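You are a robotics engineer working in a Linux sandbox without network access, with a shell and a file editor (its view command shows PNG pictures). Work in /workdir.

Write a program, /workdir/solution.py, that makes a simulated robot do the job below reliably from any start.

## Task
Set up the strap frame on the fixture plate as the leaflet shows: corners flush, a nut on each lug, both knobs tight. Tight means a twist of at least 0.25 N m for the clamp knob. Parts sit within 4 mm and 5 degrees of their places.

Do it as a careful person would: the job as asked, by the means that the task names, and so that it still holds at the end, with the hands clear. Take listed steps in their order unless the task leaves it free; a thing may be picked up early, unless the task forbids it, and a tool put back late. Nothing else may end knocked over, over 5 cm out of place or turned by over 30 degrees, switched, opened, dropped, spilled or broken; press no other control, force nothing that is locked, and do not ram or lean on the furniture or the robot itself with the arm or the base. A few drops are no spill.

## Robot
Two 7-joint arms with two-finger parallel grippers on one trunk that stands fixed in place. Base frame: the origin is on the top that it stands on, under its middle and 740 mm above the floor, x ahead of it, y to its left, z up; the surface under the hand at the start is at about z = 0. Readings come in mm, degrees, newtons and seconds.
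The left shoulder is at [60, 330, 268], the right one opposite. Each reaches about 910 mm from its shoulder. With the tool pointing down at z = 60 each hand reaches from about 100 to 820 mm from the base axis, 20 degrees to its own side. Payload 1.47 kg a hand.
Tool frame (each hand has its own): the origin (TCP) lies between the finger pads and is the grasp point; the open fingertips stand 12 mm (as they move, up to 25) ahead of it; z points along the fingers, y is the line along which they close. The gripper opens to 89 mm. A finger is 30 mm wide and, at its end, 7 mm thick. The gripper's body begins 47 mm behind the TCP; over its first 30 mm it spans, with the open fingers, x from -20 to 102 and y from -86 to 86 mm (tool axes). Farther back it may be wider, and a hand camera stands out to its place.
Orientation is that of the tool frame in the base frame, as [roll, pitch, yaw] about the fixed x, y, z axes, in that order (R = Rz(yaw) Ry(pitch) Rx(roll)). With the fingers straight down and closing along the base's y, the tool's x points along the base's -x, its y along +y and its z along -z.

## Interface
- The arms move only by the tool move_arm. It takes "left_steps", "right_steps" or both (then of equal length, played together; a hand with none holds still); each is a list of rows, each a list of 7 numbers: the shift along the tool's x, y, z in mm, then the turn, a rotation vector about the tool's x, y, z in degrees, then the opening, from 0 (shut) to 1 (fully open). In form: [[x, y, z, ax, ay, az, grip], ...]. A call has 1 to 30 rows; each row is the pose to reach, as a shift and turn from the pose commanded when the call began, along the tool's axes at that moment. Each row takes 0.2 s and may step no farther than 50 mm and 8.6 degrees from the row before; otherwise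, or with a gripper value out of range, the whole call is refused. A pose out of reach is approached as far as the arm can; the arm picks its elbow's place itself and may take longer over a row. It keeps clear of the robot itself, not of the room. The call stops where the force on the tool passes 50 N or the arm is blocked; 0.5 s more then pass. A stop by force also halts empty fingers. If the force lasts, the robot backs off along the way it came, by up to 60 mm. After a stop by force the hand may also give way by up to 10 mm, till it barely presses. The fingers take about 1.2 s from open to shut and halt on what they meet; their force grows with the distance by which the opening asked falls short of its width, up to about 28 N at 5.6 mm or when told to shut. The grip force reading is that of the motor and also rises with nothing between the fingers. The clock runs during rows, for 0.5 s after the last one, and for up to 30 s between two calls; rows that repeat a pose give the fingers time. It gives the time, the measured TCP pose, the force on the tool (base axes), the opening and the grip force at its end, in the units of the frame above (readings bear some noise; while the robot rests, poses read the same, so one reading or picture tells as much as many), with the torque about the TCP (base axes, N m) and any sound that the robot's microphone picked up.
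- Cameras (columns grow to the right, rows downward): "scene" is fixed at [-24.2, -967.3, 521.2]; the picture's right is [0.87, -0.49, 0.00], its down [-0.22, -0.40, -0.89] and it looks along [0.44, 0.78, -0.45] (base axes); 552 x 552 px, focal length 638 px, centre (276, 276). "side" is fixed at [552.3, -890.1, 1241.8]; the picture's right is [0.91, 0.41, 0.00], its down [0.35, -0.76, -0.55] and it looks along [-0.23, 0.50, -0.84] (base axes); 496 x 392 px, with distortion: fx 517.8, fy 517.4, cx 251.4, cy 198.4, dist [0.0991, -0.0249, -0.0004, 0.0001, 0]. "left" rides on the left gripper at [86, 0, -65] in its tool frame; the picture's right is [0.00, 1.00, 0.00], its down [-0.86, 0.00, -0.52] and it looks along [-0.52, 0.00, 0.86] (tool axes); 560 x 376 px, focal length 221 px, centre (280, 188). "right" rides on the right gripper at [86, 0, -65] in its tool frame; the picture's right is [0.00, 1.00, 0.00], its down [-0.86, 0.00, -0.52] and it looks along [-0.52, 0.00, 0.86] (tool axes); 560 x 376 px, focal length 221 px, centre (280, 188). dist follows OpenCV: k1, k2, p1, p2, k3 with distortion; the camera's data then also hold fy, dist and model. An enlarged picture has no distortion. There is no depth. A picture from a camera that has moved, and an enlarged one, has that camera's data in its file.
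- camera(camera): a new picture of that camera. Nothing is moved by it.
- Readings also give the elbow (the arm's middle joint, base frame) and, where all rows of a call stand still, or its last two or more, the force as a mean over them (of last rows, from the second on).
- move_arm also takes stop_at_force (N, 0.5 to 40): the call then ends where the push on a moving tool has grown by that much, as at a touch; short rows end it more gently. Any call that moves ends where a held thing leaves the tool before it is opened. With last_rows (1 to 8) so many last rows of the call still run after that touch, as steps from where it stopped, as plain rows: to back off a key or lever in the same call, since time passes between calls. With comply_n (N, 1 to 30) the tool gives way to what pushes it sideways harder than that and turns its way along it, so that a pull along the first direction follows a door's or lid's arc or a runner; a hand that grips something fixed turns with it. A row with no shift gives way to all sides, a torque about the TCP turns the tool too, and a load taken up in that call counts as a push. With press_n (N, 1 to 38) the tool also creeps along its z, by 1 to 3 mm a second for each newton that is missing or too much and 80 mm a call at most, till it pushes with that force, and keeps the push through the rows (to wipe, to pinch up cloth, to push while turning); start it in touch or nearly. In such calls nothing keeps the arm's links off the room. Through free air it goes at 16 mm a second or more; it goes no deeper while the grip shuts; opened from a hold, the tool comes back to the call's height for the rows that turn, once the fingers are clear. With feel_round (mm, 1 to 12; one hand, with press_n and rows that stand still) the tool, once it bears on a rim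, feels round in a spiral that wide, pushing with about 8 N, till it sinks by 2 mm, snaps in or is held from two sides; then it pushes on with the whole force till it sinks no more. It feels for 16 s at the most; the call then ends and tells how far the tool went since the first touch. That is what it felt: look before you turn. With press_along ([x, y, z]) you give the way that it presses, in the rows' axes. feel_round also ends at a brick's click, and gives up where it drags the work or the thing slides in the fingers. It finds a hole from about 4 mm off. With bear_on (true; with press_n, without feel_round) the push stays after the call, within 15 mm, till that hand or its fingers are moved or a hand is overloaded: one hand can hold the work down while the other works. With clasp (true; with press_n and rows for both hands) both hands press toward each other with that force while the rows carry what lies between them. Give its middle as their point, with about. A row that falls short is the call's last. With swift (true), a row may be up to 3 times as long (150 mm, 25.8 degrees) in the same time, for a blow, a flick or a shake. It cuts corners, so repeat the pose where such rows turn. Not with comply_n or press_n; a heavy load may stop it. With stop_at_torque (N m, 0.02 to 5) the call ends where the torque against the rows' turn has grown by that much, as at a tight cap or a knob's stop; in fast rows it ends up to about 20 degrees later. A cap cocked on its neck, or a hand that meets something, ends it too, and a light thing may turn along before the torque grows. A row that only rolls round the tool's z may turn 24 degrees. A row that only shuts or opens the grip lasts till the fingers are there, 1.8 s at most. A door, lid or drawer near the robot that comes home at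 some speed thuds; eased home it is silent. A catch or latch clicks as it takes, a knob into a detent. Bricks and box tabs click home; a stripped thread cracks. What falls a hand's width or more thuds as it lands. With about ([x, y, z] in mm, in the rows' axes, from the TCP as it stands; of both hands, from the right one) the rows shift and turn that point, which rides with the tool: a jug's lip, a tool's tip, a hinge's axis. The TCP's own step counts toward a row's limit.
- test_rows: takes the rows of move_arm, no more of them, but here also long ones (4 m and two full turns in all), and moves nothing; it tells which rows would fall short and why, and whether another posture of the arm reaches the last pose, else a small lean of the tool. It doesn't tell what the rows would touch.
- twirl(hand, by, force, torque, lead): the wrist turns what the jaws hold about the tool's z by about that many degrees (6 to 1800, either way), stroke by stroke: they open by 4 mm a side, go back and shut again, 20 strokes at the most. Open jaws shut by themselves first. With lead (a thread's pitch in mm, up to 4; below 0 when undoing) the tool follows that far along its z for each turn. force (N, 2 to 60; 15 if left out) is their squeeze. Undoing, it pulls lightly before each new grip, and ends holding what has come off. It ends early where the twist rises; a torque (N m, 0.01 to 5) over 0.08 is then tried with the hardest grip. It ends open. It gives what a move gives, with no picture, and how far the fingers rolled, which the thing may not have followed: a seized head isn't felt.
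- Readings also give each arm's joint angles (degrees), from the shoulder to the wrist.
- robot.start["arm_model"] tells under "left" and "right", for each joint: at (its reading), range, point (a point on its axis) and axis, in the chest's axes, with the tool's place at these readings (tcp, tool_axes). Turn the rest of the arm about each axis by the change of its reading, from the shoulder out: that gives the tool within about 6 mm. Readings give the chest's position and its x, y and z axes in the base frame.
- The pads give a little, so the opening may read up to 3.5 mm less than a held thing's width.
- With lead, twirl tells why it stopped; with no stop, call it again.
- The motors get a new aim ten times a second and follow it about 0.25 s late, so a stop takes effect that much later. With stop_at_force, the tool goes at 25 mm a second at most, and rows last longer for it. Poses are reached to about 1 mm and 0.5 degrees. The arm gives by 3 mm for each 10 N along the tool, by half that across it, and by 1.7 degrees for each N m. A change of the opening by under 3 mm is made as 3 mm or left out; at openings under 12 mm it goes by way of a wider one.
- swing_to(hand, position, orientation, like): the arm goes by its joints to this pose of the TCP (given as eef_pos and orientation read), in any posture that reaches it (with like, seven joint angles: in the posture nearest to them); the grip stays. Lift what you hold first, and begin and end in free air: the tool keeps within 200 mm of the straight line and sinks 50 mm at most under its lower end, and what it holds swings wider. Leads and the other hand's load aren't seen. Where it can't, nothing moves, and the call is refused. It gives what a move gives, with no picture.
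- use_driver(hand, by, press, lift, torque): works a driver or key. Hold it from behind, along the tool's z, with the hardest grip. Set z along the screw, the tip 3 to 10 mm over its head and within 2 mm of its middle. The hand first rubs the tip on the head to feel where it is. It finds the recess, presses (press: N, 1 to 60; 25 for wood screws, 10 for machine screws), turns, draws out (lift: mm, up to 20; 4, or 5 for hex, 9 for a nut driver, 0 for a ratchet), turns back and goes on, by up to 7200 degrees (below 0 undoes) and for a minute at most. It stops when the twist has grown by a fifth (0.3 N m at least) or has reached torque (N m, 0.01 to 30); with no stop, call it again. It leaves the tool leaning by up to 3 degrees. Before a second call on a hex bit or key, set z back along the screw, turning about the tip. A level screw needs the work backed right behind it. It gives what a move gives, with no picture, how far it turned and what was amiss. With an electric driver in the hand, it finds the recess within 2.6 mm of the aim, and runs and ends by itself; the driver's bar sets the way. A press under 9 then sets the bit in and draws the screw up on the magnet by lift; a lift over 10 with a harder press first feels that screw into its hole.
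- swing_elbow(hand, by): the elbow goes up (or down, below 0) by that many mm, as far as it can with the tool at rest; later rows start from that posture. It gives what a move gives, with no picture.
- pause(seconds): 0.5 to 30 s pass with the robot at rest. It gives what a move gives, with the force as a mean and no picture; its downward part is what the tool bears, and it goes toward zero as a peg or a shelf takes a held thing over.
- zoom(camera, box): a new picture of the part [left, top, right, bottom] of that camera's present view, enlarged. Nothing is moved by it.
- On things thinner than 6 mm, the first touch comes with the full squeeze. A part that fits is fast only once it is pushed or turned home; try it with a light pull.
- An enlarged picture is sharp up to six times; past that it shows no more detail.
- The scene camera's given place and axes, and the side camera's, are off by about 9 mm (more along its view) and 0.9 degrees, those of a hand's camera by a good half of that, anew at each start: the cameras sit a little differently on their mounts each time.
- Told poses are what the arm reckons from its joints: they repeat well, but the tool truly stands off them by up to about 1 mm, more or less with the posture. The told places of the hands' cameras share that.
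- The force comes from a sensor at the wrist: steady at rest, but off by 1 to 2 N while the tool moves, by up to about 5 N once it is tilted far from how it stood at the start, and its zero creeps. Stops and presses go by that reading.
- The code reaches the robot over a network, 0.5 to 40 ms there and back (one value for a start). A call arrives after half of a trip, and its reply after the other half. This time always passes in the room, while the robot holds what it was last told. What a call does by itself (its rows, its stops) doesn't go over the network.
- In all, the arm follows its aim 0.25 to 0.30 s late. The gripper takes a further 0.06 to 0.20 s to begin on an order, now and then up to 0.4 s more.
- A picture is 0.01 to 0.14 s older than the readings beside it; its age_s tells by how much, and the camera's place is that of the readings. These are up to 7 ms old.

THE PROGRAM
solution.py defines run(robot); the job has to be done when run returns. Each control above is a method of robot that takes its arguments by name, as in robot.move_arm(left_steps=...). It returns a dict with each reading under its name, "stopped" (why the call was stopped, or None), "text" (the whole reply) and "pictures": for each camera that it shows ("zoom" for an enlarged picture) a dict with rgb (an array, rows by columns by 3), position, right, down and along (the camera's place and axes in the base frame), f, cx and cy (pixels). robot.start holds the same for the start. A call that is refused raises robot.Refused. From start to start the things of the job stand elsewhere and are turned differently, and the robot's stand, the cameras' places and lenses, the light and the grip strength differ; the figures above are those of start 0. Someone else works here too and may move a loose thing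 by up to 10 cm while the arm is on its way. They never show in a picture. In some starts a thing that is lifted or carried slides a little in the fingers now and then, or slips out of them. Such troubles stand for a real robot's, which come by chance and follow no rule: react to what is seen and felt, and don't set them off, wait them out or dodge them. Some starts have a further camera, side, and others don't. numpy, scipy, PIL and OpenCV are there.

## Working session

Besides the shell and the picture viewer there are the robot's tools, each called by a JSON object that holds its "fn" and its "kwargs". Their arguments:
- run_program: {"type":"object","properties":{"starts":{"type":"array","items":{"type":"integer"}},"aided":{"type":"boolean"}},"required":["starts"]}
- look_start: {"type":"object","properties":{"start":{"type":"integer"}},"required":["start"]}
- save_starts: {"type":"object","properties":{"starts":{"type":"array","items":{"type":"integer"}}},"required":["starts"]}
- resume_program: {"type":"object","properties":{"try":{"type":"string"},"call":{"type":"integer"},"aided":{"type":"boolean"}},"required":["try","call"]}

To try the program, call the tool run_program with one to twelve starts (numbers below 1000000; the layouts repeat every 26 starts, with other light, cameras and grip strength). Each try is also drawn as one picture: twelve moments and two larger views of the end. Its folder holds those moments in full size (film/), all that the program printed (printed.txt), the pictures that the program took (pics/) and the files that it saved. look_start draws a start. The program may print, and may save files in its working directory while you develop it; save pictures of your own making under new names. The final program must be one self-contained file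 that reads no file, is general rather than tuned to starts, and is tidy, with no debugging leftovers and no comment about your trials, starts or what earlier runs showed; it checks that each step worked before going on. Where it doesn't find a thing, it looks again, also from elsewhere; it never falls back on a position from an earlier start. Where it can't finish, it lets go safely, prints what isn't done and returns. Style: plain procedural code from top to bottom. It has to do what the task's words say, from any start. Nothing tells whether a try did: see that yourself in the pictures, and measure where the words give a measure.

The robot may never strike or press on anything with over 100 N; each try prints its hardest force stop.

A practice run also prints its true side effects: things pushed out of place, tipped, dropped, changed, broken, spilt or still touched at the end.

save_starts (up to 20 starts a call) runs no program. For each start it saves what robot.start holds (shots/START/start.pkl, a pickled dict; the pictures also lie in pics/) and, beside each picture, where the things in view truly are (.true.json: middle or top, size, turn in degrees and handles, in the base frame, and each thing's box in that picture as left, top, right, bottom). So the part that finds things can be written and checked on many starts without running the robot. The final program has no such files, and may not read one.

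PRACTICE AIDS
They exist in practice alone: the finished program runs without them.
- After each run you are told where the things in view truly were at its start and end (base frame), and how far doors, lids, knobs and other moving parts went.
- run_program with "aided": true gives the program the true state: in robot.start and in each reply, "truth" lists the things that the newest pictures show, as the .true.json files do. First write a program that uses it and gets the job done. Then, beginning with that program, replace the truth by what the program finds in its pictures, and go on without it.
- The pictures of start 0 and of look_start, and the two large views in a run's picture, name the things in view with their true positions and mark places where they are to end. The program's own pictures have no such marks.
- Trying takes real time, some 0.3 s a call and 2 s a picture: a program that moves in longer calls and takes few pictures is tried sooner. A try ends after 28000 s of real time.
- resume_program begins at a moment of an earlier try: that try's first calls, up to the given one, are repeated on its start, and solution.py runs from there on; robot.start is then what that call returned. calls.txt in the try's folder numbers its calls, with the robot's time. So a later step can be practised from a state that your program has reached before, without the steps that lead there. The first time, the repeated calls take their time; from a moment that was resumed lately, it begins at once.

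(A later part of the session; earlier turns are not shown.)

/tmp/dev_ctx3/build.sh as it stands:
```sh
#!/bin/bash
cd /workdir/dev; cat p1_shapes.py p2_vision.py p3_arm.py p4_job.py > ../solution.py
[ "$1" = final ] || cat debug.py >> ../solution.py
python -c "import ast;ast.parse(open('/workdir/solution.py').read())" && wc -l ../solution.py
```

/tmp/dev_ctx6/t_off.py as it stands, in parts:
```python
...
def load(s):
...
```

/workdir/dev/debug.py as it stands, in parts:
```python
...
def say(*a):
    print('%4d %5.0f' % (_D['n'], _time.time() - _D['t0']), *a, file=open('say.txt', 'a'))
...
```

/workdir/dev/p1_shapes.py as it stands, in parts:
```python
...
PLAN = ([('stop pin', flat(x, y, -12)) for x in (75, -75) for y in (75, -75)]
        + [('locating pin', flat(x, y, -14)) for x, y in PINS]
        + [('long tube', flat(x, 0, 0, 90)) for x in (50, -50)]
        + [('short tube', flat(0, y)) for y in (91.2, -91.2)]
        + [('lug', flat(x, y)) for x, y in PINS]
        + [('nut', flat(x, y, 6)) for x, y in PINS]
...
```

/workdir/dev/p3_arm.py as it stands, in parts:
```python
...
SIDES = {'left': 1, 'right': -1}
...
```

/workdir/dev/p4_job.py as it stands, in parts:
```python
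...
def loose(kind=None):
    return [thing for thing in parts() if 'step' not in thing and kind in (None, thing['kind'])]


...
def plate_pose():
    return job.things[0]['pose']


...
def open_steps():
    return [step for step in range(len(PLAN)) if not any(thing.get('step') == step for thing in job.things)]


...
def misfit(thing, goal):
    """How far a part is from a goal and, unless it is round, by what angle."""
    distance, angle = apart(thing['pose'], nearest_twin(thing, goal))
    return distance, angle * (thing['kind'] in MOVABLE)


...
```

```bash
cd /workdir; cat dev/debug.py; cat dev/build.sh; cat dev/t_lib.py; cat dev/ev.sh; ls runs | tail -30; nproc; uptime
```

```text
# ======== dev only
import time as _time, pickle as _pickle, os as _os, traceback as _tb
np.set_printoptions(suppress=True, linewidth=200, precision=1)
_D = dict(n=0, t0=_time.time(), k=0, depth=0)
def say(*a):
    print('%4d %5.0f' % (_D['n'], _time.time() - _D['t0']), *a, file=open('say.txt', 'a'))
def _P(T):
    if T is None: return None
    return '[%.1f %.1f %.1f|y%.1f L%.1f]' % (*T[:3, 3], heading(T[:, 1]) - 90, min(lean(T), 180 - lean(T)))
def _keep(tag, obj):
    _D['k'] += 1
    _os.makedirs('d', exist_ok=True)
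    _pickle.dump(obj, open('d/%03d_%s.pkl' % (_D['k'], tag), 'wb'))
    return _D['k']
def _slim(views): return [dict(v, cache={}) for v in views]
def _state(): return {k: v for k, v in job.__dict__.items() if k not in ('robot', 'reading')}
class _Spy:
    def __init__(s, robot): s.r, s.start, s.Refused = robot, robot.start, robot.Refused
    def __getattr__(s, name):
        def f(**kw):
            _D['n'] += 1
            try: r = getattr(s.r, name)(**kw)
            except s.Refused as x:
                say('   REFUSED', name, x); raise
            h = kw.get('hand') or ('left' if 'left_steps' in kw else 'right')
            if name == 'test_rows' and 'short' in r['text']: say('   test_rows', r['text'][:300])
            if name in ('move_arm', 'swing_to', 'twirl'):
                opt = {k: v for k, v in kw.items() if not k.endswith('steps') and k not in ('hand', 'position', 'orientation', 'like')}
                say('     ', name[:5], h[0], np.array(r[h + '_eef_pos']), 'F', np.array(r[h + '_contact_force']), 'w', r[h + '_grip_width'], r[h + '_grip_force'], 't%.0f' % r['t'], opt or '', r['stopped'] or '',
                    np.round(np.array(r[h + '_joint angles']) - kw['like']) if 'like' in kw and np.abs(np.array(r[h + '_joint angles']) - kw['like']).max() > 12 else '')
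                if name == 'twirl' or 'feel_round' in kw: say('   TEXT', [l for l in r['text'].split('\n') if not l.startswith(('left_', 'right_', 'chest', 't:'))], r[h + '_moment'], r[h + '_joint angles'])
            return r
        return f
def _wrap(name, after=None, before=None):
    f = globals()[name]
    def g(*a, **kw):
        if before: before(*a, **kw)
        r = f(*a, **kw)
        if after: after(r, *a, **kw)
        return r
    globals()[name] = g
def _fit_after(r, views, kind, T, spread, others=(), axes=np.eye(3), rounds=4):
    import sys
    who = sys._getframe(2).f_code.co_name
    if len(views) == 1 and sys._getframe(3).f_code.co_name != 'find' and who in ('sight', 'check_hold', 'plate_seen', 'inspect', '<genexpr>'):
        m = SHAPES[kind]['middle']
        k = _keep(who, dict(views=_slim(views[:1] if len(views) < 2 else [dict(views[0], rgb=None)]), kind=kind, T0=T, T=r[0], spread=spread, others=[o for o in others if o['kind'] != 'clutter'], axes=axes, share=r[1], tint=job.table_tint))
        say('   fit', k, who, kind, 'share %.2f' % r[1], 'd', axes.T @ (apply(r[0], m) - apply(T, m)), axes.T @ rotvec_of(r[0][:3, :3] @ T[:3, :3].T))
_wrap('fit', _fit_after)
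_wrap('calibrate', lambda r, v, p: say('calibrate', len(v), _P(r), job.camera_fix[v[0]['hand']][:3, 3], _keep('cal', dict(views=_slim(v), plate=p))))
_wrap('map_bench', lambda r, v: say('stock', _keep('stock', dict(views=_slim(v), job=_state(), start={k: x for k, x in job.robot.start.items() if k != 'pictures'})), *['%s %.2f %s;' % (t['kind'], t.get('sure', 1), _P(t['pose'])) for t in job.things if t['kind'] in WAYS and 'step' not in t], sum(t['kind'] == 'clutter' for t in job.things)))
def _ts_before(views, region, last_seen=()):
    _D['had'] = [(t, 'step' in t) for t in parts()]
    if np.ptp(region[1]) < 800: _D['tk'] = _keep('take', dict(views=_slim(views), region=region, last_seen=last_seen, job=_state()))
def _ts_after(r, views, region, last_seen=()):
    if np.ptp(region[1]) < 800:
        had = [t for t, _ in _D['had']]; d = lambda t: '%s %.2f %s;' % (t['kind'], t['sure'], _P(t['pose']))
        say('find', _D['tk'], '%dv r%.0f' % (len(views), np.ptp(region[1]) / 2), 'NEW', *map(d, without(parts(), *had)), *['GONE ' + t['kind'] + _P(t['pose']) for t in without(had, *parts())], *['SHIFTED ' + d(t) for t, f in _D['had'] if f and 'step' not in t])
_wrap('take_stock', _ts_after, _ts_before)
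_wrap('set_aside', before=lambda t: say('ASIDE', t['kind'], _P(t['pose'])))
def _plan_after(r, t, g, centred=False):
    say('plan', t['kind'], _P(t['pose']), '%.0fs' % (_time.time() - _D['tp']), r and '%s cost %.1f w%.0f pick %s -> %s tool %s open %.0f/%.0f hover %.1f' % (r.hand, r.cost, r.width, _P(r.pick.pose @ r.grip), _P(r.place.pose), _P(r.place.pose @ r.grip), r.pick.opening, r.place.opening, r.place.hover), '' if r else _keep('noplan', _state()))
_wrap('plan_move', _plan_after, lambda *a, **k: _D.update(tp=_time.time()))
_wrap('fit_part', before=lambda k: (say('STEP', k, PLAN[k][0], PLAN[k][1][:2, 3], _keep('step', _state()))))
_wrap('travel', lambda r, h, T: r or say('   NO ROUTE', h, _P(T)))
_init = Trouble.__init__
class _Enough(Exception): pass
def _trouble(s, *a):
    say('TROUBLE', *a); _init(s, *a); _D['troubles'] = _D.get('troubles', 0) + 1
    if _D['troubles'] > _MAX_TROUBLES: raise _Enough
Trouble.__init__ = _trouble
def _survey_before():
    _D['surveys'] = _D.get('surveys', 0) + 1
    if _D['surveys'] > _MAX_SURVEYS: raise _Enough
_wrap('survey', before=_survey_before)
_MAX_TROUBLES, _MAX_SURVEYS = 14, 4
_wrap('settle', before=lambda h, T, r: say('         err', (tool(h) - T)[:3, 3], '%.1f' % apart(tool(h), T)[1]) if not r['stopped'] else None)
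_wrap('inspect', lambda r, v, t, g, reach: say('misfit' if reach < 5 else '   review', t['kind'], '%.2f' % r[1], (r[0] - g)[:3, 3], '%.1f' % misfit(dict(t, pose=r[0]), g)[1]) if reach < 5 or r[1] < 0.45 or max(misfit(dict(t, pose=r[0]), g)) > 2 else None)
_run = run
def run(robot):
    try: _run(_Spy(robot))
    except _Enough: print('dev limit')
    except Exception:
        say(_tb.format_exc()); raise
    say('END')
_RES = '/workdir/dev/resume.txt'
if _os.path.exists(_RES):
    import glob as _glob
    _r, _k = open(_RES).read().split()
    def _load(pat): return _pickle.load(open(sorted(_glob.glob(f'/workdir/runs/{_r}/d/{pat}'))[0], 'rb'))
    def get_ready(robot):
        now = dict(robot.start)
        robot.start = dict(_load('*stock*')['start'])
        job.__dict__.update(_load('%03d_step*' % int(_k)), robot=robot, reading=dict(robot.start, **now))
        for hand in SIDES: job.aim[hand] = tool(hand)
        for t in job.things:
            if 'place' in t: t['step'] = min((k for k in range(len(PLAN)) if PLAN[k][0] == t['kind']), key=lambda k: norm((PLAN[k][1] - t['place'])[:2, 3]))
        job.shaken, job.surveys, job.unfound, job.mishaps = False, 0, 0, []
    find_plate = first_survey = lambda: None
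_wrap('carry', lambda r, h, T: r or say('   NO ROUTE low', h, _P(T)))
_wrap('low_path', lambda r, h, T: r is None or say('   low path', len(r), 'z %.0f..%.0f' % (r[:, 2, 3].min(), r[:, 2, 3].max())))
_DROPS = '/workdir/dev/drops.txt'
if _os.path.exists(_DROPS):
    _rng = np.random.default_rng(); _dropped = set(); _carry = carry; _MAX_TROUBLES = 40
    def carry(hand, T):
        import sys
        step = open_steps()[0]
        if not _dropped:
            _D['plan'] = eval(open(_DROPS).read(), dict(rng=_rng)); _dropped.add(-1); say('DROPS', _D['plan'])
        path = low_path(hand, T) if step in _D['plan'] and step not in _dropped and sys._getframe(2).f_code.co_name == 'seat' else None
        if path is None or len(path) < 6: return _carry(hand, T)
        _dropped.add(step); move(hand, path[0], step=25); steps = steps_through(path)
        w = np.array([1 + 9 * on_plate(dict(job.held, pose=P @ job.held['in_hand']), 0) for P in steps[3:]], float)
        k = _rng.choice(len(w), p=w / w.sum()) + 1
        for j in range(0, k - 4, 20): move(hand, *steps[j:min(j + 20, k - 4)])
        rows = rows_through(hand, steps[max(0, k - 4):k + 3])
        for row in rows[hand + '_steps'][-3:]: row[6] = min(1, (job.held['width'] + 12) / 89)
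        say('DROP', job.held['kind'], _P(steps[k + 1]), 'plate xy', apply(inv(plate_pose()), steps[k + 1][:3, 3]))
        call('move_arm', **rows); job.aim[hand] = tool(hand); set_grip(hand, 0)
#!/bin/bash
cd /workdir/dev; cat p1_shapes.py p2_vision.py p2b_search.py p2c_find.py p3_arm.py p4_job.py > ../solution.py
[ "$1" = final ] || cat debug.py >> ../solution.py
python -c "import ast;ast.parse(open('/workdir/solution.py').read())" && wc -l ../solution.py
import sys,pickle,time,os,json,glob
exec(''.join(open('/workdir/dev/'+f).read() for f in('p1_shapes.py','p2_vision.py','p2b_search.py','p2c_find.py','p3_arm.py','p4_job.py')))
from PIL import Image
np.set_printoptions(suppress=True,linewidth=170,precision=2)
exec('def crop'+open('/workdir/dev/t_off.py').read().split('def crop')[1])
def rundir(r): return sorted(glob.glob(f'/workdir/runs/{r}*'))[-1] if not os.path.isdir(f'/workdir/runs/{r}') else f'/workdir/runs/{r}'
def get(r,k):
    f=sorted(glob.glob(rundir(r)+'/d/'+('%03d_*'%k if isinstance(k,int) else '*'+k+'*')))[0]; d=pickle.load(open(f,'rb'))
    if 'job' in d: job.__dict__.update(d['job'])
    if 'things' in d: job.__dict__.update(d)
    for t in getattr(job,'things',[]):
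        if 'place' in t: t['step'] = min((k for k in range(len(PLAN)) if PLAN[k][0] == t['kind']), key=lambda k: norm((PLAN[k][1] - t['place'])[:2, 3]))
    if getattr(job,'things',None) and job.things[0]['kind']=='plate' and not any(t['kind']=='wall' for t in job.things): job.things.insert(2,dict(kind='wall',pose=job.things[0]['pose']))
    if 'tint' in d: job.table_tint=d['tint']
    if 'start' in d: job.robot=SimpleNamespace(start=d['start'])
    return d
def P_(T): return '[%.1f %.1f %.1f|y%.1f L%.1f]' % (*T[:3, 3], heading(T[:, 1]) - 90, lean(T))
def show(r):
    return r and '%s cost %.1f w%.0f pick %s -> %s tool %s open %.0f/%.0f hover %.1f grip %s' % (r.hand, r.cost, r.width, Q_(r.pick.pose @ r.grip), P_(r.place.pose), Q_(r.place.pose @ r.grip), r.pick.opening, r.place.opening, r.place.hover, apply(r.grip,(0,0,finger_reach(r.width))).round(1))
def Q_(T): return '[%.0f %.0f %.0f|y%.0f L%.0f%s]' % (*T[:3, 3], heading(T[:, 1]) - 90, lean(-T), 'u' if T[2,0]>0 else 'd')
def plan_for(thing,step):
    t=time.time(); goals=[(0,T) for T in twins(thing['kind'],plate_pose()@PLAN[step][1])]
    p=plan_move(thing,lambda h,g:goals,thing['kind']=='knob'); how='fit'; t1=time.time()
    if not p: p=plan_set_down(thing); how='ASIDE'
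    print(' ',thing['kind'],P_(thing['pose']),how,'%.0f+%.0fs'%(t1-t,time.time()-t1),show(p),flush=True); return p
#!/bin/bash
# ev.sh RUN : main events only
grep -E "STEP|ASIDE|DROP|TROUBLE|NO ROUTE|REFUSED|test_rows|misfit|review|find |stock|plan |TEXT|Trace|Error" /workdir/runs/$1/say.txt | cut -c1-${2:-200}
030_start17
030_start18
030_start19
030_start20
030_start21
030_start22
031_start13
031_start15
031_start22
032_start15
033_start15
034_start15
035_start15
036_start15
037_start15
038_start22
039_start22
040_start22
041_start22
042_start22
043_start208
043_start209
043_start214
043_start215
043_start216
043_start223
043_start23
043_start230
043_start24
043_start25
2
 00:04:49 up 1 day, 18:49,  0 users,  load average: 0.00, 0.00, 0.00
```

```bash
cd /workdir/runs/043_start25; ls; cat printed.txt | uniq -c; wc -l calls.txt; head -c 1500 calls.txt; ls pics | wc -l; df -h /workdir | tail -1; cat /tmp/close.py
```

```text
calls.txt
film
film.png
pics
printed.txt
solution.py
      2 Trying again: the stop pin has slipped out of the fingers.
      1 Trying again: the lug has slipped out of the fingers.
      3 Trying again: the fingers did not close on the lug.
      1 Trying again: the lug has slipped out of the fingers.
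      3 Trying again: the fingers did not close on the lug.
      1 Trying again: the hand met something on its way down to the nut.
      1 Trying again: the nut is not where it was.
      2 Trying again: the hand met something on its way down to the nut.
      1 Trying again: the nut is not where it was.
      3 Trying again: the hand met something on its way down to the nut.
      1 Trying again: the nut is not where it was.
      1 Trying again: the hand met something on its way down to the nut.
      1 Trying again: the nut is not where it was.
      2 Trying again: the hand met something on its way down to the nut.
      2 Trying again: the nut is not where it was.
      7 Trying again: the hand met something on its way down to the nut.
      2 Trying again: the nut is not where it was.
      3 Trying again: there is no way to grip the nut.
      1 The frame is set up and both knobs are tight.
4953 calls.txt
1 0.8 s move_arm
2 2.1 s move_arm
3 2.9 s move_arm
4 5.6 s swing_to
5 6.6 s pause
6 7.9 s swing_to
7 8.9 s pause
8 8.9 s zoom
9 11.3 s move_arm
10 12.6 s swing_to
11 13.6 s pause
12 13.6 s zoom
13 13.6 s zoom
14 13.6 s zoom
15 13.6 s zoom
16 13.6 s zoom
17 15.3 s swing_to
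18 16.4 s pause
19 16.4 s zoom
20 16.4 s zoom
21 16.4 s zoom
22 16.4 s zoom
23 16.4 s zoom
24 20.4 s swing_to
25 21.4 s pause
26 21.4 s zoom
27 21.4 s zoom
28 21.4 s zoom
29 21.4 s zoom
30 21.4 s zoom
31 23.4 s swing_to
32 24.4 s pause
33 24.4 s zoom
34 24.4 s zoom
35 24.4 s zoom
36 24.5 s zoom
37 24.5 s zoom
38 26.4 s move_arm
39 31.3 s swing_to
40 32.3 s pause
41 32.3 s zoom
42 35.1 s swing_to
43 36.1 s pause
44 36.1 s zoom
45 39.4 s swing_to
46 40.4 s pause
47 40.4 s zoom
48 42.3 s swing_to
49 43.3 s pause
50 43.3 s zoom
51 44.5 s move_arm
52 46.5 s swing_to
53 47.5 s pause
54 50.0 s swing_to
55 51.0 s pause
56 52.7 s swing_to
57 53.7 s pause
58 55.3 s move_arm
59 58.5 s swing_to
60 59.5 s pause
61 62.6 s swing_to
62 63.6 s pause
63 63.6 s zoom
64 63.6 s zoom
65 63.6 s zoom
66 63.6 s zoom
67 63.6 s zoom
68 70.5 s swing_to
69 71.5 s pause
70 71.5 s zoom
71 71.5 s zoom
72 71.5 s zoom
73 71.6 s zoom
74 71.6 s zoom
75 76.3 s swing_to
76 77.3 s pause
77 77.3 s zoom
78 77.3 s zoom
79 77.3 s zoom
80 77.3 s zoom
81 77.3 s zoom
82 79.4 s swing_to
83 80.4 s pause
84 80.4 s zoom
85 80.4 s zoom
86 80.4 s zoom
87 80.4 s zoom
88 80.4 s zoom
89 81.2 s move_arm
90 84.8 s swing_to
91 85.8 s pause
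92 85.8 s zoom
93 88.8 s 4862
/dev/vda        252G   41G   41G  51% /
import json,glob,os,sys,numpy as np
from PIL import Image,ImageDraw
fs=sorted(glob.glob('pics/*_zoom.json'),key=lambda f:int(os.path.basename(f).split('_')[0])); out=[]
for f in fs:
    d=json.load(open(f))
    if abs(d['f']-441)>3 and d['f']>230:
        im=Image.open(f[:-4]+'png'); ray=np.array(d['along'])+(im.width/2-d['cx'])/d['f']*np.array(d['right'])+(im.height/2-d['cy'])/d['f']*np.array(d['down'])
        p=np.array(d['position']); hit=p+ray*(10-p[2])/ray[2]
        out.append((int(os.path.basename(f).split('_')[0]),p.round(),hit.round()[:2]))
for k,p,h in out: print(k,p.astype(int).tolist(),h.astype(int).tolist(),end=' | ')
```

```bash
cd /workdir; cat dev/p1_shapes.py
```

```text
"""Sets up the strap frame on the fixture plate, in the order of the leaflet.

Lengths are in mm and angles in degrees. A pose is a 4 x 4 matrix. A thing is a dict with its
kind and its pose; a kind's own origin lies under its middle, with z up as it is fitted.
"""
from functools import partial
from itertools import combinations
from types import SimpleNamespace

import cv2
import numpy as np
from numpy.linalg import inv, norm
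from scipy.ndimage import binary_closing, binary_dilation, binary_opening, distance_transform_edt, maximum_filter1d
from scipy.optimize import least_squares
from scipy.sparse.csgraph import dijkstra
from scipy.spatial import ConvexHull, cKDTree
from scipy.spatial.transform import Rotation

job = SimpleNamespace()


class Trouble(Exception):
    """A step did not work."""


class Hopeless(Exception):
    """The job cannot be finished."""


# ---------------------------------------------------------------- poses

def turn(rotvec):
    return Rotation.from_rotvec(rotvec, degrees=True).as_matrix()


def rotvec_of(axes):
    return Rotation.from_matrix(axes).as_rotvec(degrees=True)


def pose(place=(0, 0, 0), axes=np.eye(3)):
    T = np.eye(4)
    T[:3, :3], T[:3, 3] = axes, place
    return T


def flat(x, y, z=0, yaw=0):
    return pose((x, y, z), turn((0, 0, yaw)))


def raised(T, height):
    return flat(0, 0, height) @ T


def apply(T, points):
    return np.asarray(points) @ T[:3, :3].T + T[:3, 3]


def apart(A, B):
    """The distance and the angle between two poses."""
    return norm(A[:3, 3] - B[:3, 3]), norm(rotvec_of(A[:3, :3] @ B[:3, :3].T))


def heading(direction):
    return np.degrees(np.arctan2(direction[1], direction[0]))


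def lean(T):
    """The angle between a pose's z and the vertical."""
    return np.degrees(np.arccos(np.clip(T[..., 2, 2], -1, 1)))


def hand_axes(yaw, tilt):
    """Fingers down, the camera on the side opposite to yaw and lifted by tilt."""
    return turn((0, 0, yaw)) @ turn((0, tilt, 0)) @ np.diag((-1.0, 1.0, -1.0))


# ---------------------------------------------------------------- shapes

def box(xs, ys, zs):
    return np.array([(x, y, z) for x in xs for y in ys for z in zs], float)


def lathe(*profile, sides=40, at=(0, 0)):
    angles = np.arange(sides) * 2 * np.pi / sides
    return np.array([(at[0] + r * np.cos(a), at[1] + r * np.sin(a), z) for r, z in profile for a in angles])


def star_grip():
    angles = np.radians([lobe + off for lobe in range(0, 360, 60) for off in (-12, -6, 0, 6, 12)])
    radii = 18.3 + 1.7 * np.cos(6 * angles)
    return np.array([((r - inset) * np.cos(a), (r - inset) * np.sin(a), z)
                     for inset, z in ((0, 14.3), (0, 24.3), (3, 27.3)) for a, r in zip(angles, radii)])


def planes_of(piece):
    return np.unique(ConvexHull(piece).equations.round(5), axis=0)


def skin_of(piece, step):
    """Points spread over the surface of a convex piece."""
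    points = []
    for a, b, c in piece[ConvexHull(piece).simplices]:
        n = int(max(norm(b - a), norm(c - a), norm(c - b)) / step) + 1
        u, v = np.nonzero(np.add.outer(np.arange(n + 1), np.arange(n + 1)) <= n)
        points.append(a + np.outer(u, b - a) / n + np.outer(v, c - a) / n)
    points = np.vstack(points)
    return points[np.unique(np.rint(points / step * 1.5), axis=0, return_index=True)[1]]


def by_y(points):
    return np.asfortranarray(points[points[:, 1].argsort()])


def shape(pieces, rims=(), step=1.5, skin=3.0):
    """A model made of convex pieces, with its edges sampled; a hole's rim is its corners and the way it faces."""
    lines = [(a, b, facing, facing) for rim, facing in rims for a, b in zip(rim, np.roll(rim, 1, axis=0))]
    for piece in pieces:
        hull = ConvexHull(piece)
        for face, neighbours in enumerate(hull.neighbors):
            for corner, other in enumerate(neighbours):
                n1, n2 = hull.equations[face, :3], hull.equations[other, :3]
                if other > face and n1 @ n2 < 0.9999:
                    lines.append((*piece[np.delete(hull.simplices[face], corner)], n1, n2))
    edges = []
    for a, b, n1, n2 in lines:
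        n = max(1, round(norm(b - a) / step))
        edges += [(a + (b - a) * (k + 0.5) / n, (b - a) / n, n1, n2) for k in range(n)]
    point, along, n1, n2 = np.array(edges, float).transpose(1, 0, 2)
    corners, bend = np.vstack(pieces), (n1 * n2).sum(1)
    middle = (corners.min(0) + corners.max(0)) / 2
    return dict(pieces=pieces, hulls=[planes_of(piece) for piece in pieces], corners=corners, middle=middle,
                radius=norm(corners - middle, axis=1).max(), bounds=(corners.min(0), corners.max(0)),
                skin=np.vstack([skin_of(piece, skin) for piece in pieces] + [point[bend < 0.82]]),
                point=point, along=along, n1=n1, n2=n2,
                crease=np.where(bend > 0.99999, 1.0, np.where(bend < 0.82, 0.5, 0.0)))


def hole(at, z, radius, facing=1):
    return lathe((radius * 1.008, z), sides=24, at=at), (0, 0, facing)


def drilled(piece, radius, step=1.5):
    return shape([piece], [hole((0, 0), piece[:, 2].max(), radius), hole((0, 0), 0, radius, -1)], step)


def square_tube(length):
    arc = np.radians((0, 30, 60, 90))
    piece = np.array([(x, side * (10 + 2.5 * np.cos(a)), 12.5 + up * (10 + 2.5 * np.sin(a)))
                      for x in (-length / 2, length / 2) for side in (-1, 1) for up in (-1, 1) for a in arc])
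    return shape([piece], [(box((end * length / 2,), (-10.5, 10.5), (2, 23))[[0, 1, 3, 2]], (end, 0, 0))
                           for end in (-1, 1)])


PLATE_TOP, STUD_TOP, PIN_TOP = 18, 50, 34
HOLES = [(x, y) for x in (-75, -25, 25, 75) for y in (-125, -75, -25, 25, 75, 125)]
STUDS = [(0, 50), (0, -50)]
PINS = [(25, 125), (-25, -125)]

SHAPES = {
    'plate': shape([box((-100, 100), (-150, 150), (-PLATE_TOP, 0))], [hole(at, 0, 8) for at in HOLES], 3, 4),
    'plate fittings': shape([lathe((4.9, 0), (4.9, 48.5), (3.4, STUD_TOP), sides=16, at=at) for at in STUDS]
                            + [box((-12, 12), (side * 150, side * 172), (-PLATE_TOP, -8)) for side in (-1, 1)]
                            + [box((-98, -91), (-140, 140), (0, 0.3))]),
    'rack': shape([box((-52, 52), (-85, 85), (0, 15))],
                  [hole((x, y), 15, 8.4) for x in (-28, 28) for y in (-56, 0, 56)], 3),
    'rail': shape([box((-29, 29), (-109, 109), (0, 4)), box((-9, 9), (-102, 102), (4, 15))], step=3),
    'leaflet': shape([np.vstack([box((0, 4), (-214, 214), (2,)), box((139, 143), (-214, 214), (271,))])], (), 8, 12),
    'wall': shape([box((470, 500), (-900, 900), (0, 600))], (), 300, 30),
    'column': shape([lathe((64, 0), (64, 12), sides=24), lathe((50, 12), (50, 190), sides=24),
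                     lathe((62, 190), (62, 330), sides=24), box((-100, -40), (-35, 35), (0, 70))], (), 20, 8),
    'stand': shape([lathe((52, 0), (52, 135), sides=24), lathe((30, 135), (30, 400), sides=12)], (), 20, 8),
    'clutter': shape([box((-7, 7), (-7, 7), (-120, 0))], (), 20, 7),
    'stop pin': shape([lathe((5.7, 0), (7.7, 1.8), (7.7, 11)),
                       lathe((11.7, 11), (12.5, 12), (12.5, 39.1), (10.5, 42))]),
    'locating pin': shape([lathe((5.7, 0), (7.85, 2), (7.85, 14.2)), lathe((5.2, 14.2), (5.2, 18), (4, 20)),
                           lathe((4, 18), (4, 42.7), (2, 48))], step=1),
    'long tube': square_tube(208),
    'short tube': square_tube(72),
    'lug': drilled(box((-29, 29), (-20, 20), (0, 6)), 5.7),
    'nut': drilled(lathe((9.82, 0), (9.82, 9), sides=6), 4.2, 1),
    'bar': drilled(box((-62, 62), (-11, 11), (0, 10)), 5.6, 2),
    'washer': drilled(lathe((13.4, 0), (14, 0.6), (14, 4.4), (13.4, 5)), 6.2, 1),
    'knob': shape([star_grip(), lathe((9.4, 0), (9.4, 14.3))]),
}


def lying(kind, rotvec, period, level, slack=0):
    """A way to lie on a level top. After the period's turn it looks the same, at the level's height it is
    looked for, and let go within the slack's angle of it, it falls into it."""
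    axes, model = turn(rotvec), SHAPES[kind]
    place = -axes @ model['middle']
    place[2] = -(model['corners'] @ axes[2]).min()
    return SimpleNamespace(pose=pose(place, axes), period=period, level=level, slack=slack)


COLOURS = {'rack': 'wood', 'rail': 'any', 'bar': 'blue', 'knob': 'red', 'stop pin': 'black', 'locating pin': 'brass'}

# For each kind, in the order in which they are looked for: the ways that it can lie, the fitted way first.
WAYS = {kind: [lying(kind, *way) for way in ways] for kind, *ways in (
    ('rack', ((0, 0, 0), 180, 14)),
    ('rail', ((0, 0, 0), 180, 3)),
    ('bar', ((0, 0, 0), 180, 9, 56), ((90, 0, 0), 180, 20)),
    ('knob', ((0, 0, 0), 60, 23, 12), ((-55, 0, 0), 360, 17, 28), ((90, 0, 0), 360, 19), ((180, 0, 0), 60, 12, 20)),
    ('long tube', ((0, 0, 0), 180, 22, 30)),
    ('stop pin', ((0, 0, 0), 1, 36, 5), ((0, 90, 0), 360, 13, 25), ((180, 0, 0), 1, 27, 12)),
    ('locating pin', ((0, 0, 0), 1, 11, 8), ((0, 99.7, 0), 360, 6, 40)),
    ('lug', ((0, 0, 0), 180, 5, 60)),
    ('short tube', ((0, 0, 0), 180, 22, 30), ((0, 90, 0), 90, 68)),
    ('washer', ((0, 0, 0), 1, 4, 60), ((90, 0, 0), 180, 18)),
    ('nut', ((0, 0, 0), 60, 8, 56), ((90, 0, 0), 180, 9)))}

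# For parts that look the same when rolled about their x: by what angle.
ROLLS = {'long tube': 90, 'short tube': 90, 'lug': 180, 'nut': 180, 'bar': 180, 'washer': 180}


def righted(kind, T):
    """Of the poses in which a kind fills the same space as in T, the one that is most nearly upright."""
    middle, rolls = pose(SHAPES[kind]['middle']), range(0, 360, ROLLS.get(kind, 360))
    return min((T @ middle @ pose(axes=turn((roll, 0, 0))) @ inv(middle) for roll in rolls), key=lean)


# The leaflet's steps: the kind and its place on the plate.
PLAN = ([('stop pin', flat(x, y, -12)) for x in (75, -75) for y in (75, -75)]
        + [('locating pin', flat(x, y, -14)) for x, y in PINS]
        + [('long tube', flat(x, 0, 0, 90)) for x in (50, -50)]
        + [('short tube', flat(0, y)) for y in (91.2, -91.2)]
        + [('lug', flat(x, y)) for x, y in PINS]
        + [('nut', flat(x, y, 6)) for x, y in PINS]
        + [('bar', flat(x, y, 25)) for x, y in STUDS]
        + [('washer', flat(x, y, 35)) for x, y in STUDS]
        + [('knob', flat(x, y, 40)) for x, y in STUDS])


def finger_reach(width):
    """How far the fingertips stand ahead of the TCP; they swing on an arc."""
    return np.sqrt(52.6 ** 2 - ((width - 20) / 2) ** 2) - 27.3


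def finger_boxes(inner, outer):
    """Both fingers as (low, high) corners in the tool's frame, for all openings from inner to outer."""
    tip, back = finger_reach(np.clip(20, inner, outer)), min(finger_reach(inner), finger_reach(outer))
    sections = ((15, 7, back - 41, tip), (9, 14, back - 41, tip - 7.7), (14, 24, back - 54, tip - 41),
                (13, 43, -75, back - 54))
    return [np.sort([(-half, side * inner / 2, low), (half, side * (outer / 2 + thick), high)], axis=0)
            for half, thick, low, high in sections for side in (-1, 1)]


BODY_BOXES = [np.array(corners, float) for corners in (
    ((-25, -50, -75), (25, 50, -47)), ((-54, -50, -150), (40, 50, -72)), ((20, -24, -115), (103, 24, -47)),
    ((-46, -46, -290), (46, 46, -150)))]
```

```bash
cd /workdir/runs/043_start25; OMP_NUM_THREADS=1 python /tmp/close.py | tr '|' '\n' | awk 'NR>95 && NR<190' | tr '\n' '|' | cut -c1-7000
```

```text
 2042 [395, -67, 214] [350, 6] | 2078 [721, 461, 215] [706, 545] | 2080 [717, 465, 119] [706, 547] | 2173 [688, 647, 206] [705, 549] | 2175 [686, 641, 111] [704, 552] | 2266 [709, 528, 244] [707, 546] | 2268 [714, 499, 150] [707, 546] | 2363 [720, 462, 216] [706, 546] | 2365 [719, 466, 119] [706, 548] | 2457 [688, 648, 206] [705, 550] | 2545 [699, 585, 239] [704, 548] | 2547 [694, 607, 144] [704, 550] | 2640 [710, 529, 245] [709, 547] | 2642 [714, 500, 149] [708, 547] | 2736 [723, 464, 215] [708, 547] | 2738 [719, 466, 120] [708, 548] | 2831 [688, 649, 206] [706, 550] | 2918 [700, 585, 238] [705, 548] | 2920 [697, 608, 144] [705, 551] | 3011 [740, 555, 239] [708, 550] | 3013 [760, 561, 142] [708, 550] | 3102 [593, 526, 196] [704, 548] | 3104 [608, 525, 101] [701, 546] | 3194 [700, 586, 238] [706, 548] | 3196 [697, 609, 144] [706, 551] | 3287 [740, 555, 239] [708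, 550] | 3289 [760, 559, 143] [708, 550] | 3377 [558, 519, 152] [701, 548] | 3379 [594, 523, 56] [692, 545] | 3468 [592, 526, 196] [705, 548] | 3470 [608, 525, 101] [701, 546] | 3562 [685, 544, 257] [713, 552] | 3564 [721, 551, 162] [710, 552] | 3659 [758, 558, 231] [708, 549] | 3661 [770, 560, 161] [707, 550] | 3751 [557, 520, 152] [700, 548] | 3753 [597, 522, 56] [695, 546] | 3845 [710, 529, 244] [708, 547] | 3847 [714, 500, 149] [708, 546] | 3940 [604, 530, 206] [703, 547] | 3942 [612, 527, 111] [700, 547] | 4034 [682, 544, 256] [711, 551] | 4036 [718, 551, 162] [708, 551] | 4129 [554, 522, 152] [698, 547] | 4218 [682, 545, 256] [710, 551] | 4220 [717, 550, 162] [707, 551] | 4663 [595, -484, 215] [535, -438] | 4665 [598, -480, 117] [534, -438] | 4677 [344, -176, 170] [271, -305] | 4679 [344, -175, 165] [270, -308] | 4685 [344, -175, 215] [303, -251] | 4719 [556, -165, 215] [512, -120] | 4721 [554, -165, 116] [514, -128] | 4731 [415, -71, 184] [281, -77] | 4733 [415, -72, 180] [280, -79] | 4739 [416, -72, 215] [326, -74] | 4751 [545, 90, 215] [481, 122] | 4753 [546, 88, 116] [490, 119] | 4765 [416, -171, 184] [286, -162] | 4767 [416, -170, 182] [286, -163] | 4777 [417, -172, 216] [327, -166] | 4789 [423, -557, 215] [405, -472] | 4791 [420, -557, 128] [403, -468] | 4803 [390, -12, 185] [272, -136] | 4805 [390, -10, 180] [268, -141] | 4811 [390, -11, 215] [316, -88] | 4845 [398, -609, 215] [411, -522] | 4847 [398, -608, 130] [412, -516] | 4857 [406, -171, 190] [254, -174] | 4859 [416, -171, 179] [235, -179] | 4866 [418, -176, 214] [306, -171] | 4901 [569, -175, 215] [491, -210] | 4903 [567, -174, 125] [485, -212] | 4913 [389, -10, 195] [262, -145] | 4915 [391, -9, 193] [261, -150] | 4924 [344, 13, 216] [320, -111] | 4959 [652, -494, 206] [642, -394] | 4961 [654, -487, 188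] [642, -394] | 4972 [603, -381, 158] [416, -385] | 4981 [597, -382, 215] [510, -382] | 4983 [596, -381, 125] [505, -381] | 4993 [404, -127, 194] [248, -233] | 4995 [406, -127, 192] [246, -239] | 5005 [415, -168, 215] [291, -179] | |
```

```bash
cd /workdir/runs/043_start25; OMP_NUM_THREADS=1 python /tmp/close.py | tr '|' '\n' | awk 'NR>52 && NR<=96' | tr '\n' '|' | cut -c1-7000
```

```text
 821 [117, 180, 214] [76, 93] | 823 [117, 183, 126] [76, 98] | 835 [429, -212, 190] [244, -205] | 837 [430, -212, 166] [267, -206] | 845 [429, -214, 215] [325, -209] | 851 [415, -213, 215] [323, -209] | 854 [416, -212, 169] [322, -208] | 864 [417, -213, 215] [325, -207] | 878 [410, -441, 215] [408, -353] | 880 [410, -440, 126] [407, -347] | 892 [353, 90, 165] [357, -74] | 894 [354, 91, 165] [358, -79] | 904 [354, 91, 215] [357, 0] | 909 [414, -505, 215] [405, -421] | 911 [414, -506, 126] [404, -416] | 1011 [537, -498, 197] [410, -417] | 1013 [480, -501, 116] [412, -404] | 1112 [536, -518, 198] [409, -412] | 1114 [477, -520, 116] [414, -400] | 1212 [531, -499, 197] [411, -415] | 1214 [472, -499, 116] [417, -406] | 1419 [545, -420, 208] [453, -422] | 1421 [540, -421, 113] [452, -423] | 1522 [491, -336, 213] [446, -417] | 1524 [464, -337, 120] [452, -419] | 1623 [501, -503, 213] [444, -420] | 1625 [476, -504, 120] [447, -417] | 1723 [491, -319, 212] [448, -419] | 1725 [464, -320, 120] [453, -422] | 1927 [544, -415, 210] [454, -424] | 1929 [540, -416, 114] [454, -425] | 1940 [139, 146, 160] [143, -5] | 1971 [225, 61, 215] [145, 58] | 1973 [224, 61, 112] [145, 59] | 1985 [304, -160, 164] [310, -321] | 1987 [304, -159, 163] [308, -320] | 1991 [303, -161, 153] [307, -311] | 2002 [304, -159, 153] [307, -309] | 2009 [302, -160, 216] [305, -247] | 2016 [569, -674, 215] [501, -641] | 2018 [568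, -674, 116] [498, -642] | 2033 [395, -66, 170] [314, 59] | 2035 [398, -73, 161] [308, 68] | 2042 [395, -67, 214] [350, 6] |
```

```bash
cd /workdir/runs/043_start25; python -c "
from PIL import Image,ImageDraw
import glob
ks=[909,911,1011,1013,1112,1114,1212,1214,1419,1421,1522,1524,1623,1625,1725,1929]
W,H=420,282
m=Image.new('RGB',(W*4,H*4))
for i,k in enumerate(ks):
    f=glob.glob('pics/%03d_zoom.png'%k)[0]
    im=Image.open(f).convert('RGB').resize((W,H)); ImageDraw.Draw(im).text((4,4),str(k),fill='red'); m.paste(im,(i%4*W,i//4*H))
m.save('/tmp/lug25.png')"
```

```text
(no output)
```

View /tmp/lug25.png

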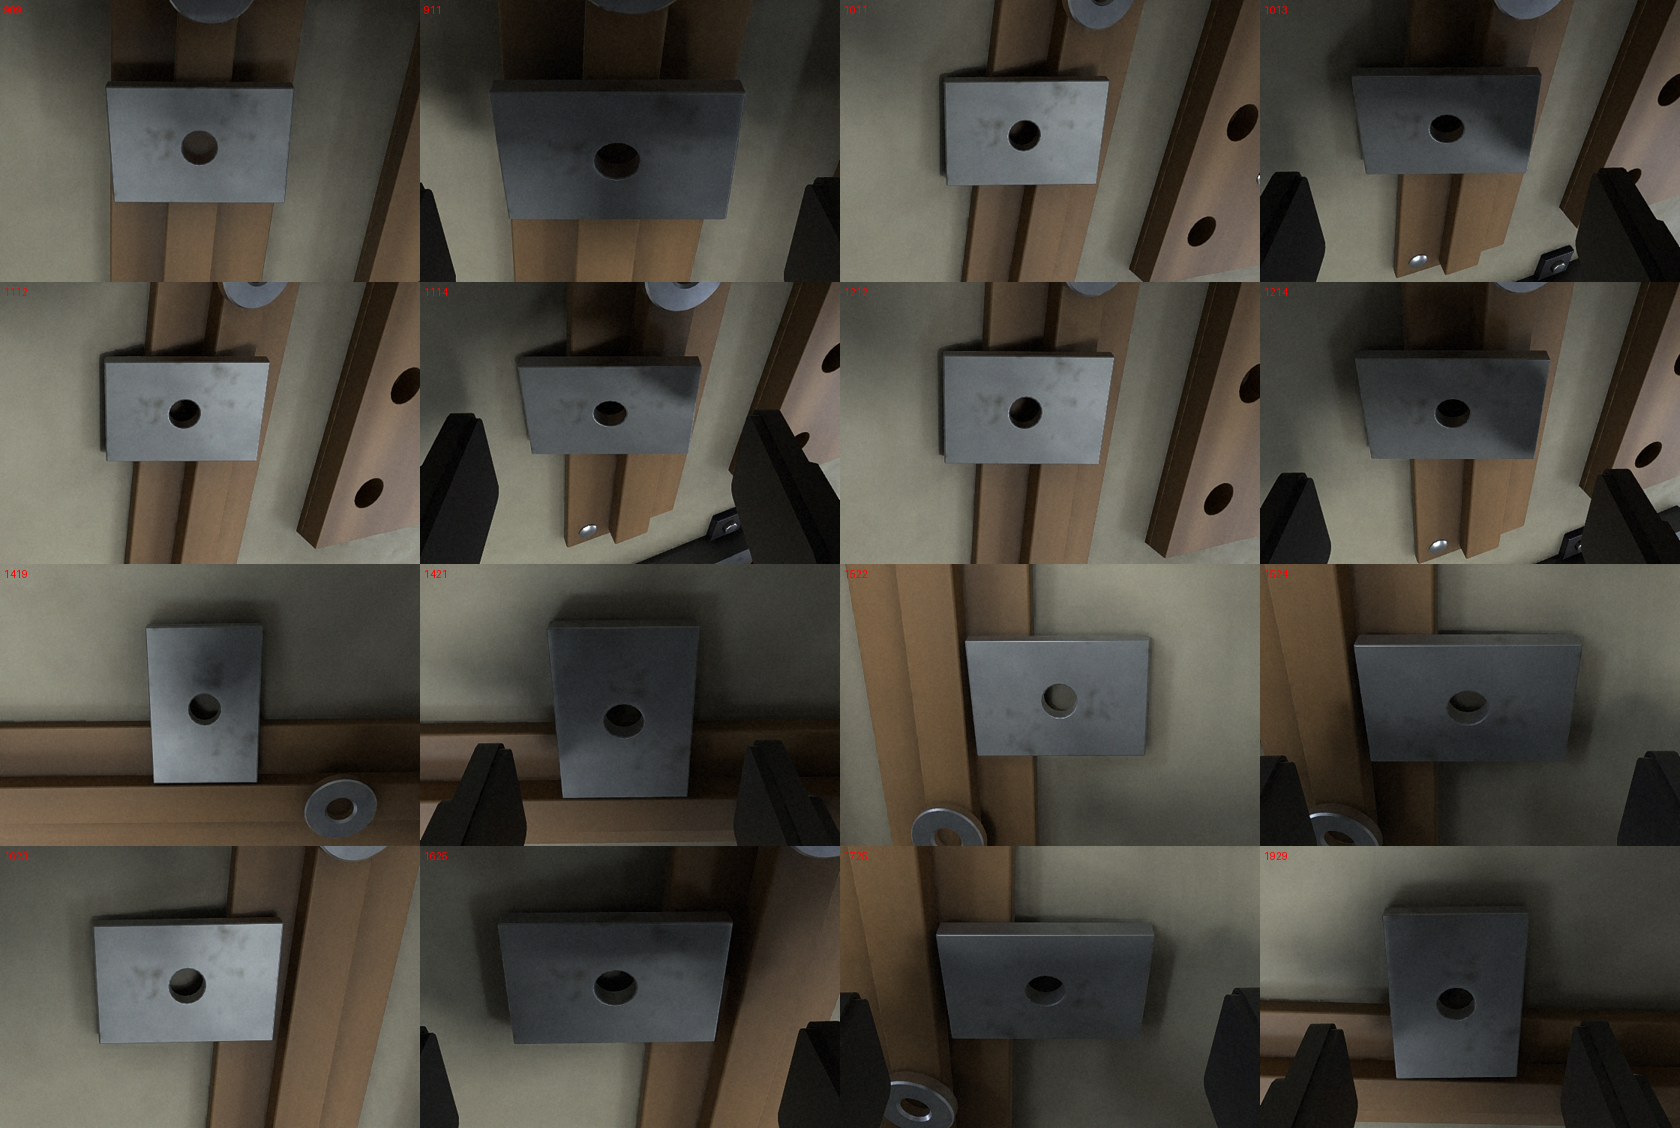

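```bash
cd /workdir/runs/043_start25; python - <<'E'
import glob,os
pics=sorted(int(os.path.basename(f).split('_')[0]) for f in glob.glob('pics/*_zoom.png'))
calls=[l.split() for l in open('calls.txt') if l.strip()]
z=[int(c[0]) for c in calls if c[3]=='zoom']
print(len(pics),len(z))
m=dict(zip(pics,z))
for k in (909,911,1011,1013,1112,1114,1214,1419,1421,1522,1524): print(k,m[k])
a=m[911]
for c in calls[a-1:a+14]: print(c)
a=m[1421]
for c in calls[a-1:a+14]: print(c)
E
```

```text
2427 2427
909 855
911 857
1011 955
1013 957
1112 1054
1114 1056
1214 1155
1419 1357
1421 1359
1522 1459
1524 1461
['857', '1124.9', 's', 'zoom']
['858', '1126.0', 's', 'move_arm']
['859', '1128.6', 's', 'move_arm']
['860', '1130.5', 's', 'move_arm']
['861', '1131.4', 's', 'move_arm']
['862', '1132.0', 's', 'move_arm']
['863', '1133.1', 's', 'move_arm']
['864', '1133.8', 's', 'move_arm']
['865', '1136.2', 's', 'swing_to']
['866', '1137.2', 's', 'pause']
['867', '1137.2', 's', 'zoom']
['868', '1137.2', 's', 'zoom']
['869', '1137.2', 's', 'zoom']
['870', '1137.3', 's', 'zoom']
['871', '1137.3', 's', 'zoom']
['1359', '1783.2', 's', 'zoom']
['1360', '1784.3', 's', 'move_arm']
['1361', '1787.0', 's', 'move_arm']
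['1362', '1789.0', 's', 'move_arm']
['1363', '1790.1', 's', 'move_arm']
['1364', '1791.0', 's', 'move_arm']
['1365', '1791.0', 's', 'test_rows']
['1366', '1791.5', 's', 'move_arm']
['1367', '1792.7', 's', 'move_arm']
['1368', '1793.4', 's', 'move_arm']
['1369', '1797.4', 's', 'swing_to']
['1370', '1798.4', 's', 'pause']
['1371', '1798.4', 's', 'zoom']
['1372', '1798.5', 's', 'zoom']
['1373', '1798.5', 's', 'zoom']
```

```bash
cd /workdir; cat >> dev/debug.py <<'E'
if _os.path.exists('/workdir/dev/fresh.txt'):
    _MAX_TROUBLES = int(open('/workdir/dev/fresh.txt').read())
    _ready, _first = get_ready, first_survey
    def get_ready(robot):
        now = dict(robot.start)
        if 'arm_model' not in now or 'left' not in now.get('pictures', {}) or 'right' not in now.get('pictures', {}):
            base = _pickle.load(open(open('/workdir/dev/fresh_start.txt').read().strip(), 'rb'))
            robot.start = dict(base, **{k: v for k, v in now.items() if k not in ('pictures', 'arm_model')})
            robot.start['pictures'] = {h: robot.camera(camera=h)['pictures'][h] for h in SIDES}
        _ready(robot)
    def first_survey():
        _first()
        for k in range(len(PLAN)):
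            for t in loose(PLAN[k][0]):
                if k in open_steps() and misfit(t, plate_pose() @ PLAN[k][1])[0] < 5:
                    t.update(step=k, pose=plate_pose() @ PLAN[k][1])
        say('FRESH open', open_steps())
E
ls shots | head -40; echo 7 > dev/fresh.txt; echo /workdir/shots/25/start.pkl > dev/fresh_start.txt; dev/build.sh
```

```text
0
1
10
11
12
2
3
4
5
6
7
8
9
2180 ../solution.py
```

{"fn": "save_starts", "kwargs": {"starts": [25]}}

```text
shots/25: start.pkl, pics/000_scene.true.json, pics/000_right.true.json, pics/000_left.true.json, pics/000_side.true.json
```

{"fn": "resume_program", "kwargs": {"try": "043_start25", "call": 864}}

```text
start 25: the program ran to its end; ended at 2549 s after 802 calls; force stops 0; side effects: none; picture: runs/045_start25/film.png
truly, at the start (base frame, mm): stop pin middle [148.0, -472.0, 21.0], turned 69.0 degrees; stop pin middle [615.0, -460.0, 21.0], turned -45.0 degrees; stop pin middle [163.0, -257.0, 21.0], turned -41.0 degrees; stop pin middle [402.0, -596.0, 21.0], turned 59.0 degrees; locating pin middle [490.0, -324.0, 24.0], turned 57.0 degrees; strap lug middle [411.0, -352.0, 18.0], turned -90.0 degrees; weld nut middle [533.0, -433.0, 5.0], turned 112.0 degrees; long frame tube middle [269.0, 160.0, 13.0], turned -92.0 degrees; short frame tube middle [84.0, 88.0, 13.0], turned -18.0 degrees; clamp bar middle [499.0, -99.0, 5.0], turned -138.0 degrees; thick washer middle [411.0, -472.0, 18.0], turned -90.0 degrees; locating pin middle [476.0, -267.0, 24.0], turned 61.0 degrees; strap lug middle [410.0, -420.0, 18.0], turned -86.0 degrees; weld nut middle [496.0, -638.0, 5.0], turned -176.0 degrees; long frame tube middle [491.0, 222.0, 13.0], turned -179.0 degrees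; short frame tube middle [414.0, 328.0, 13.0], turned -18.0 degrees
truly, at the end (base frame, mm): stop pin middle [256.0, -195.0, 27.0], turned 153.0 degrees; stop pin middle [406.0, -195.0, 27.0], turned -101.0 degrees; stop pin middle [256.0, -45.0, 27.0], turned -124.0 degrees; stop pin middle [406.0, -45.0, 27.0], turned 146.0 degrees; locating pin middle [356.0, 5.0, 28.0], turned 101.0 degrees; strap lug middle [356.0, 6.0, 21.0], turned 90.0 degrees; weld nut middle [307.0, -244.0, 29.0], turned 30.0 degrees; long frame tube middle [281.0, -119.0, 31.0], turned -90.0 degrees; short frame tube middle [331.0, -210.0, 31.0], turned -90.0 degrees; clamp bar middle [331.0, -69.0, 48.0], turned -90.0 degrees; thick washer middle [331.0, -70.0, 55.0], turned 42.0 degrees; locating pin middle [307.0, -245.0, 28.0], turned 56.0 degrees; strap lug middle [307.0, -244.0, 21.0], turned 90.0 degrees; weld nut middle [356.0, 5.0, 29.0], turned -30.0 degrees; long frame tube middle [381.0, -121.0, 31.0], turned 90.0 degrees; short frame tube middle [332.0, -29.0, 31.0], turned -90.0 degrees
Trying again: the nut has slipped out of the fingers.
Trying again: the knob is not clearly seen in its place.
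The frame is set up and both knobs are tight.
```

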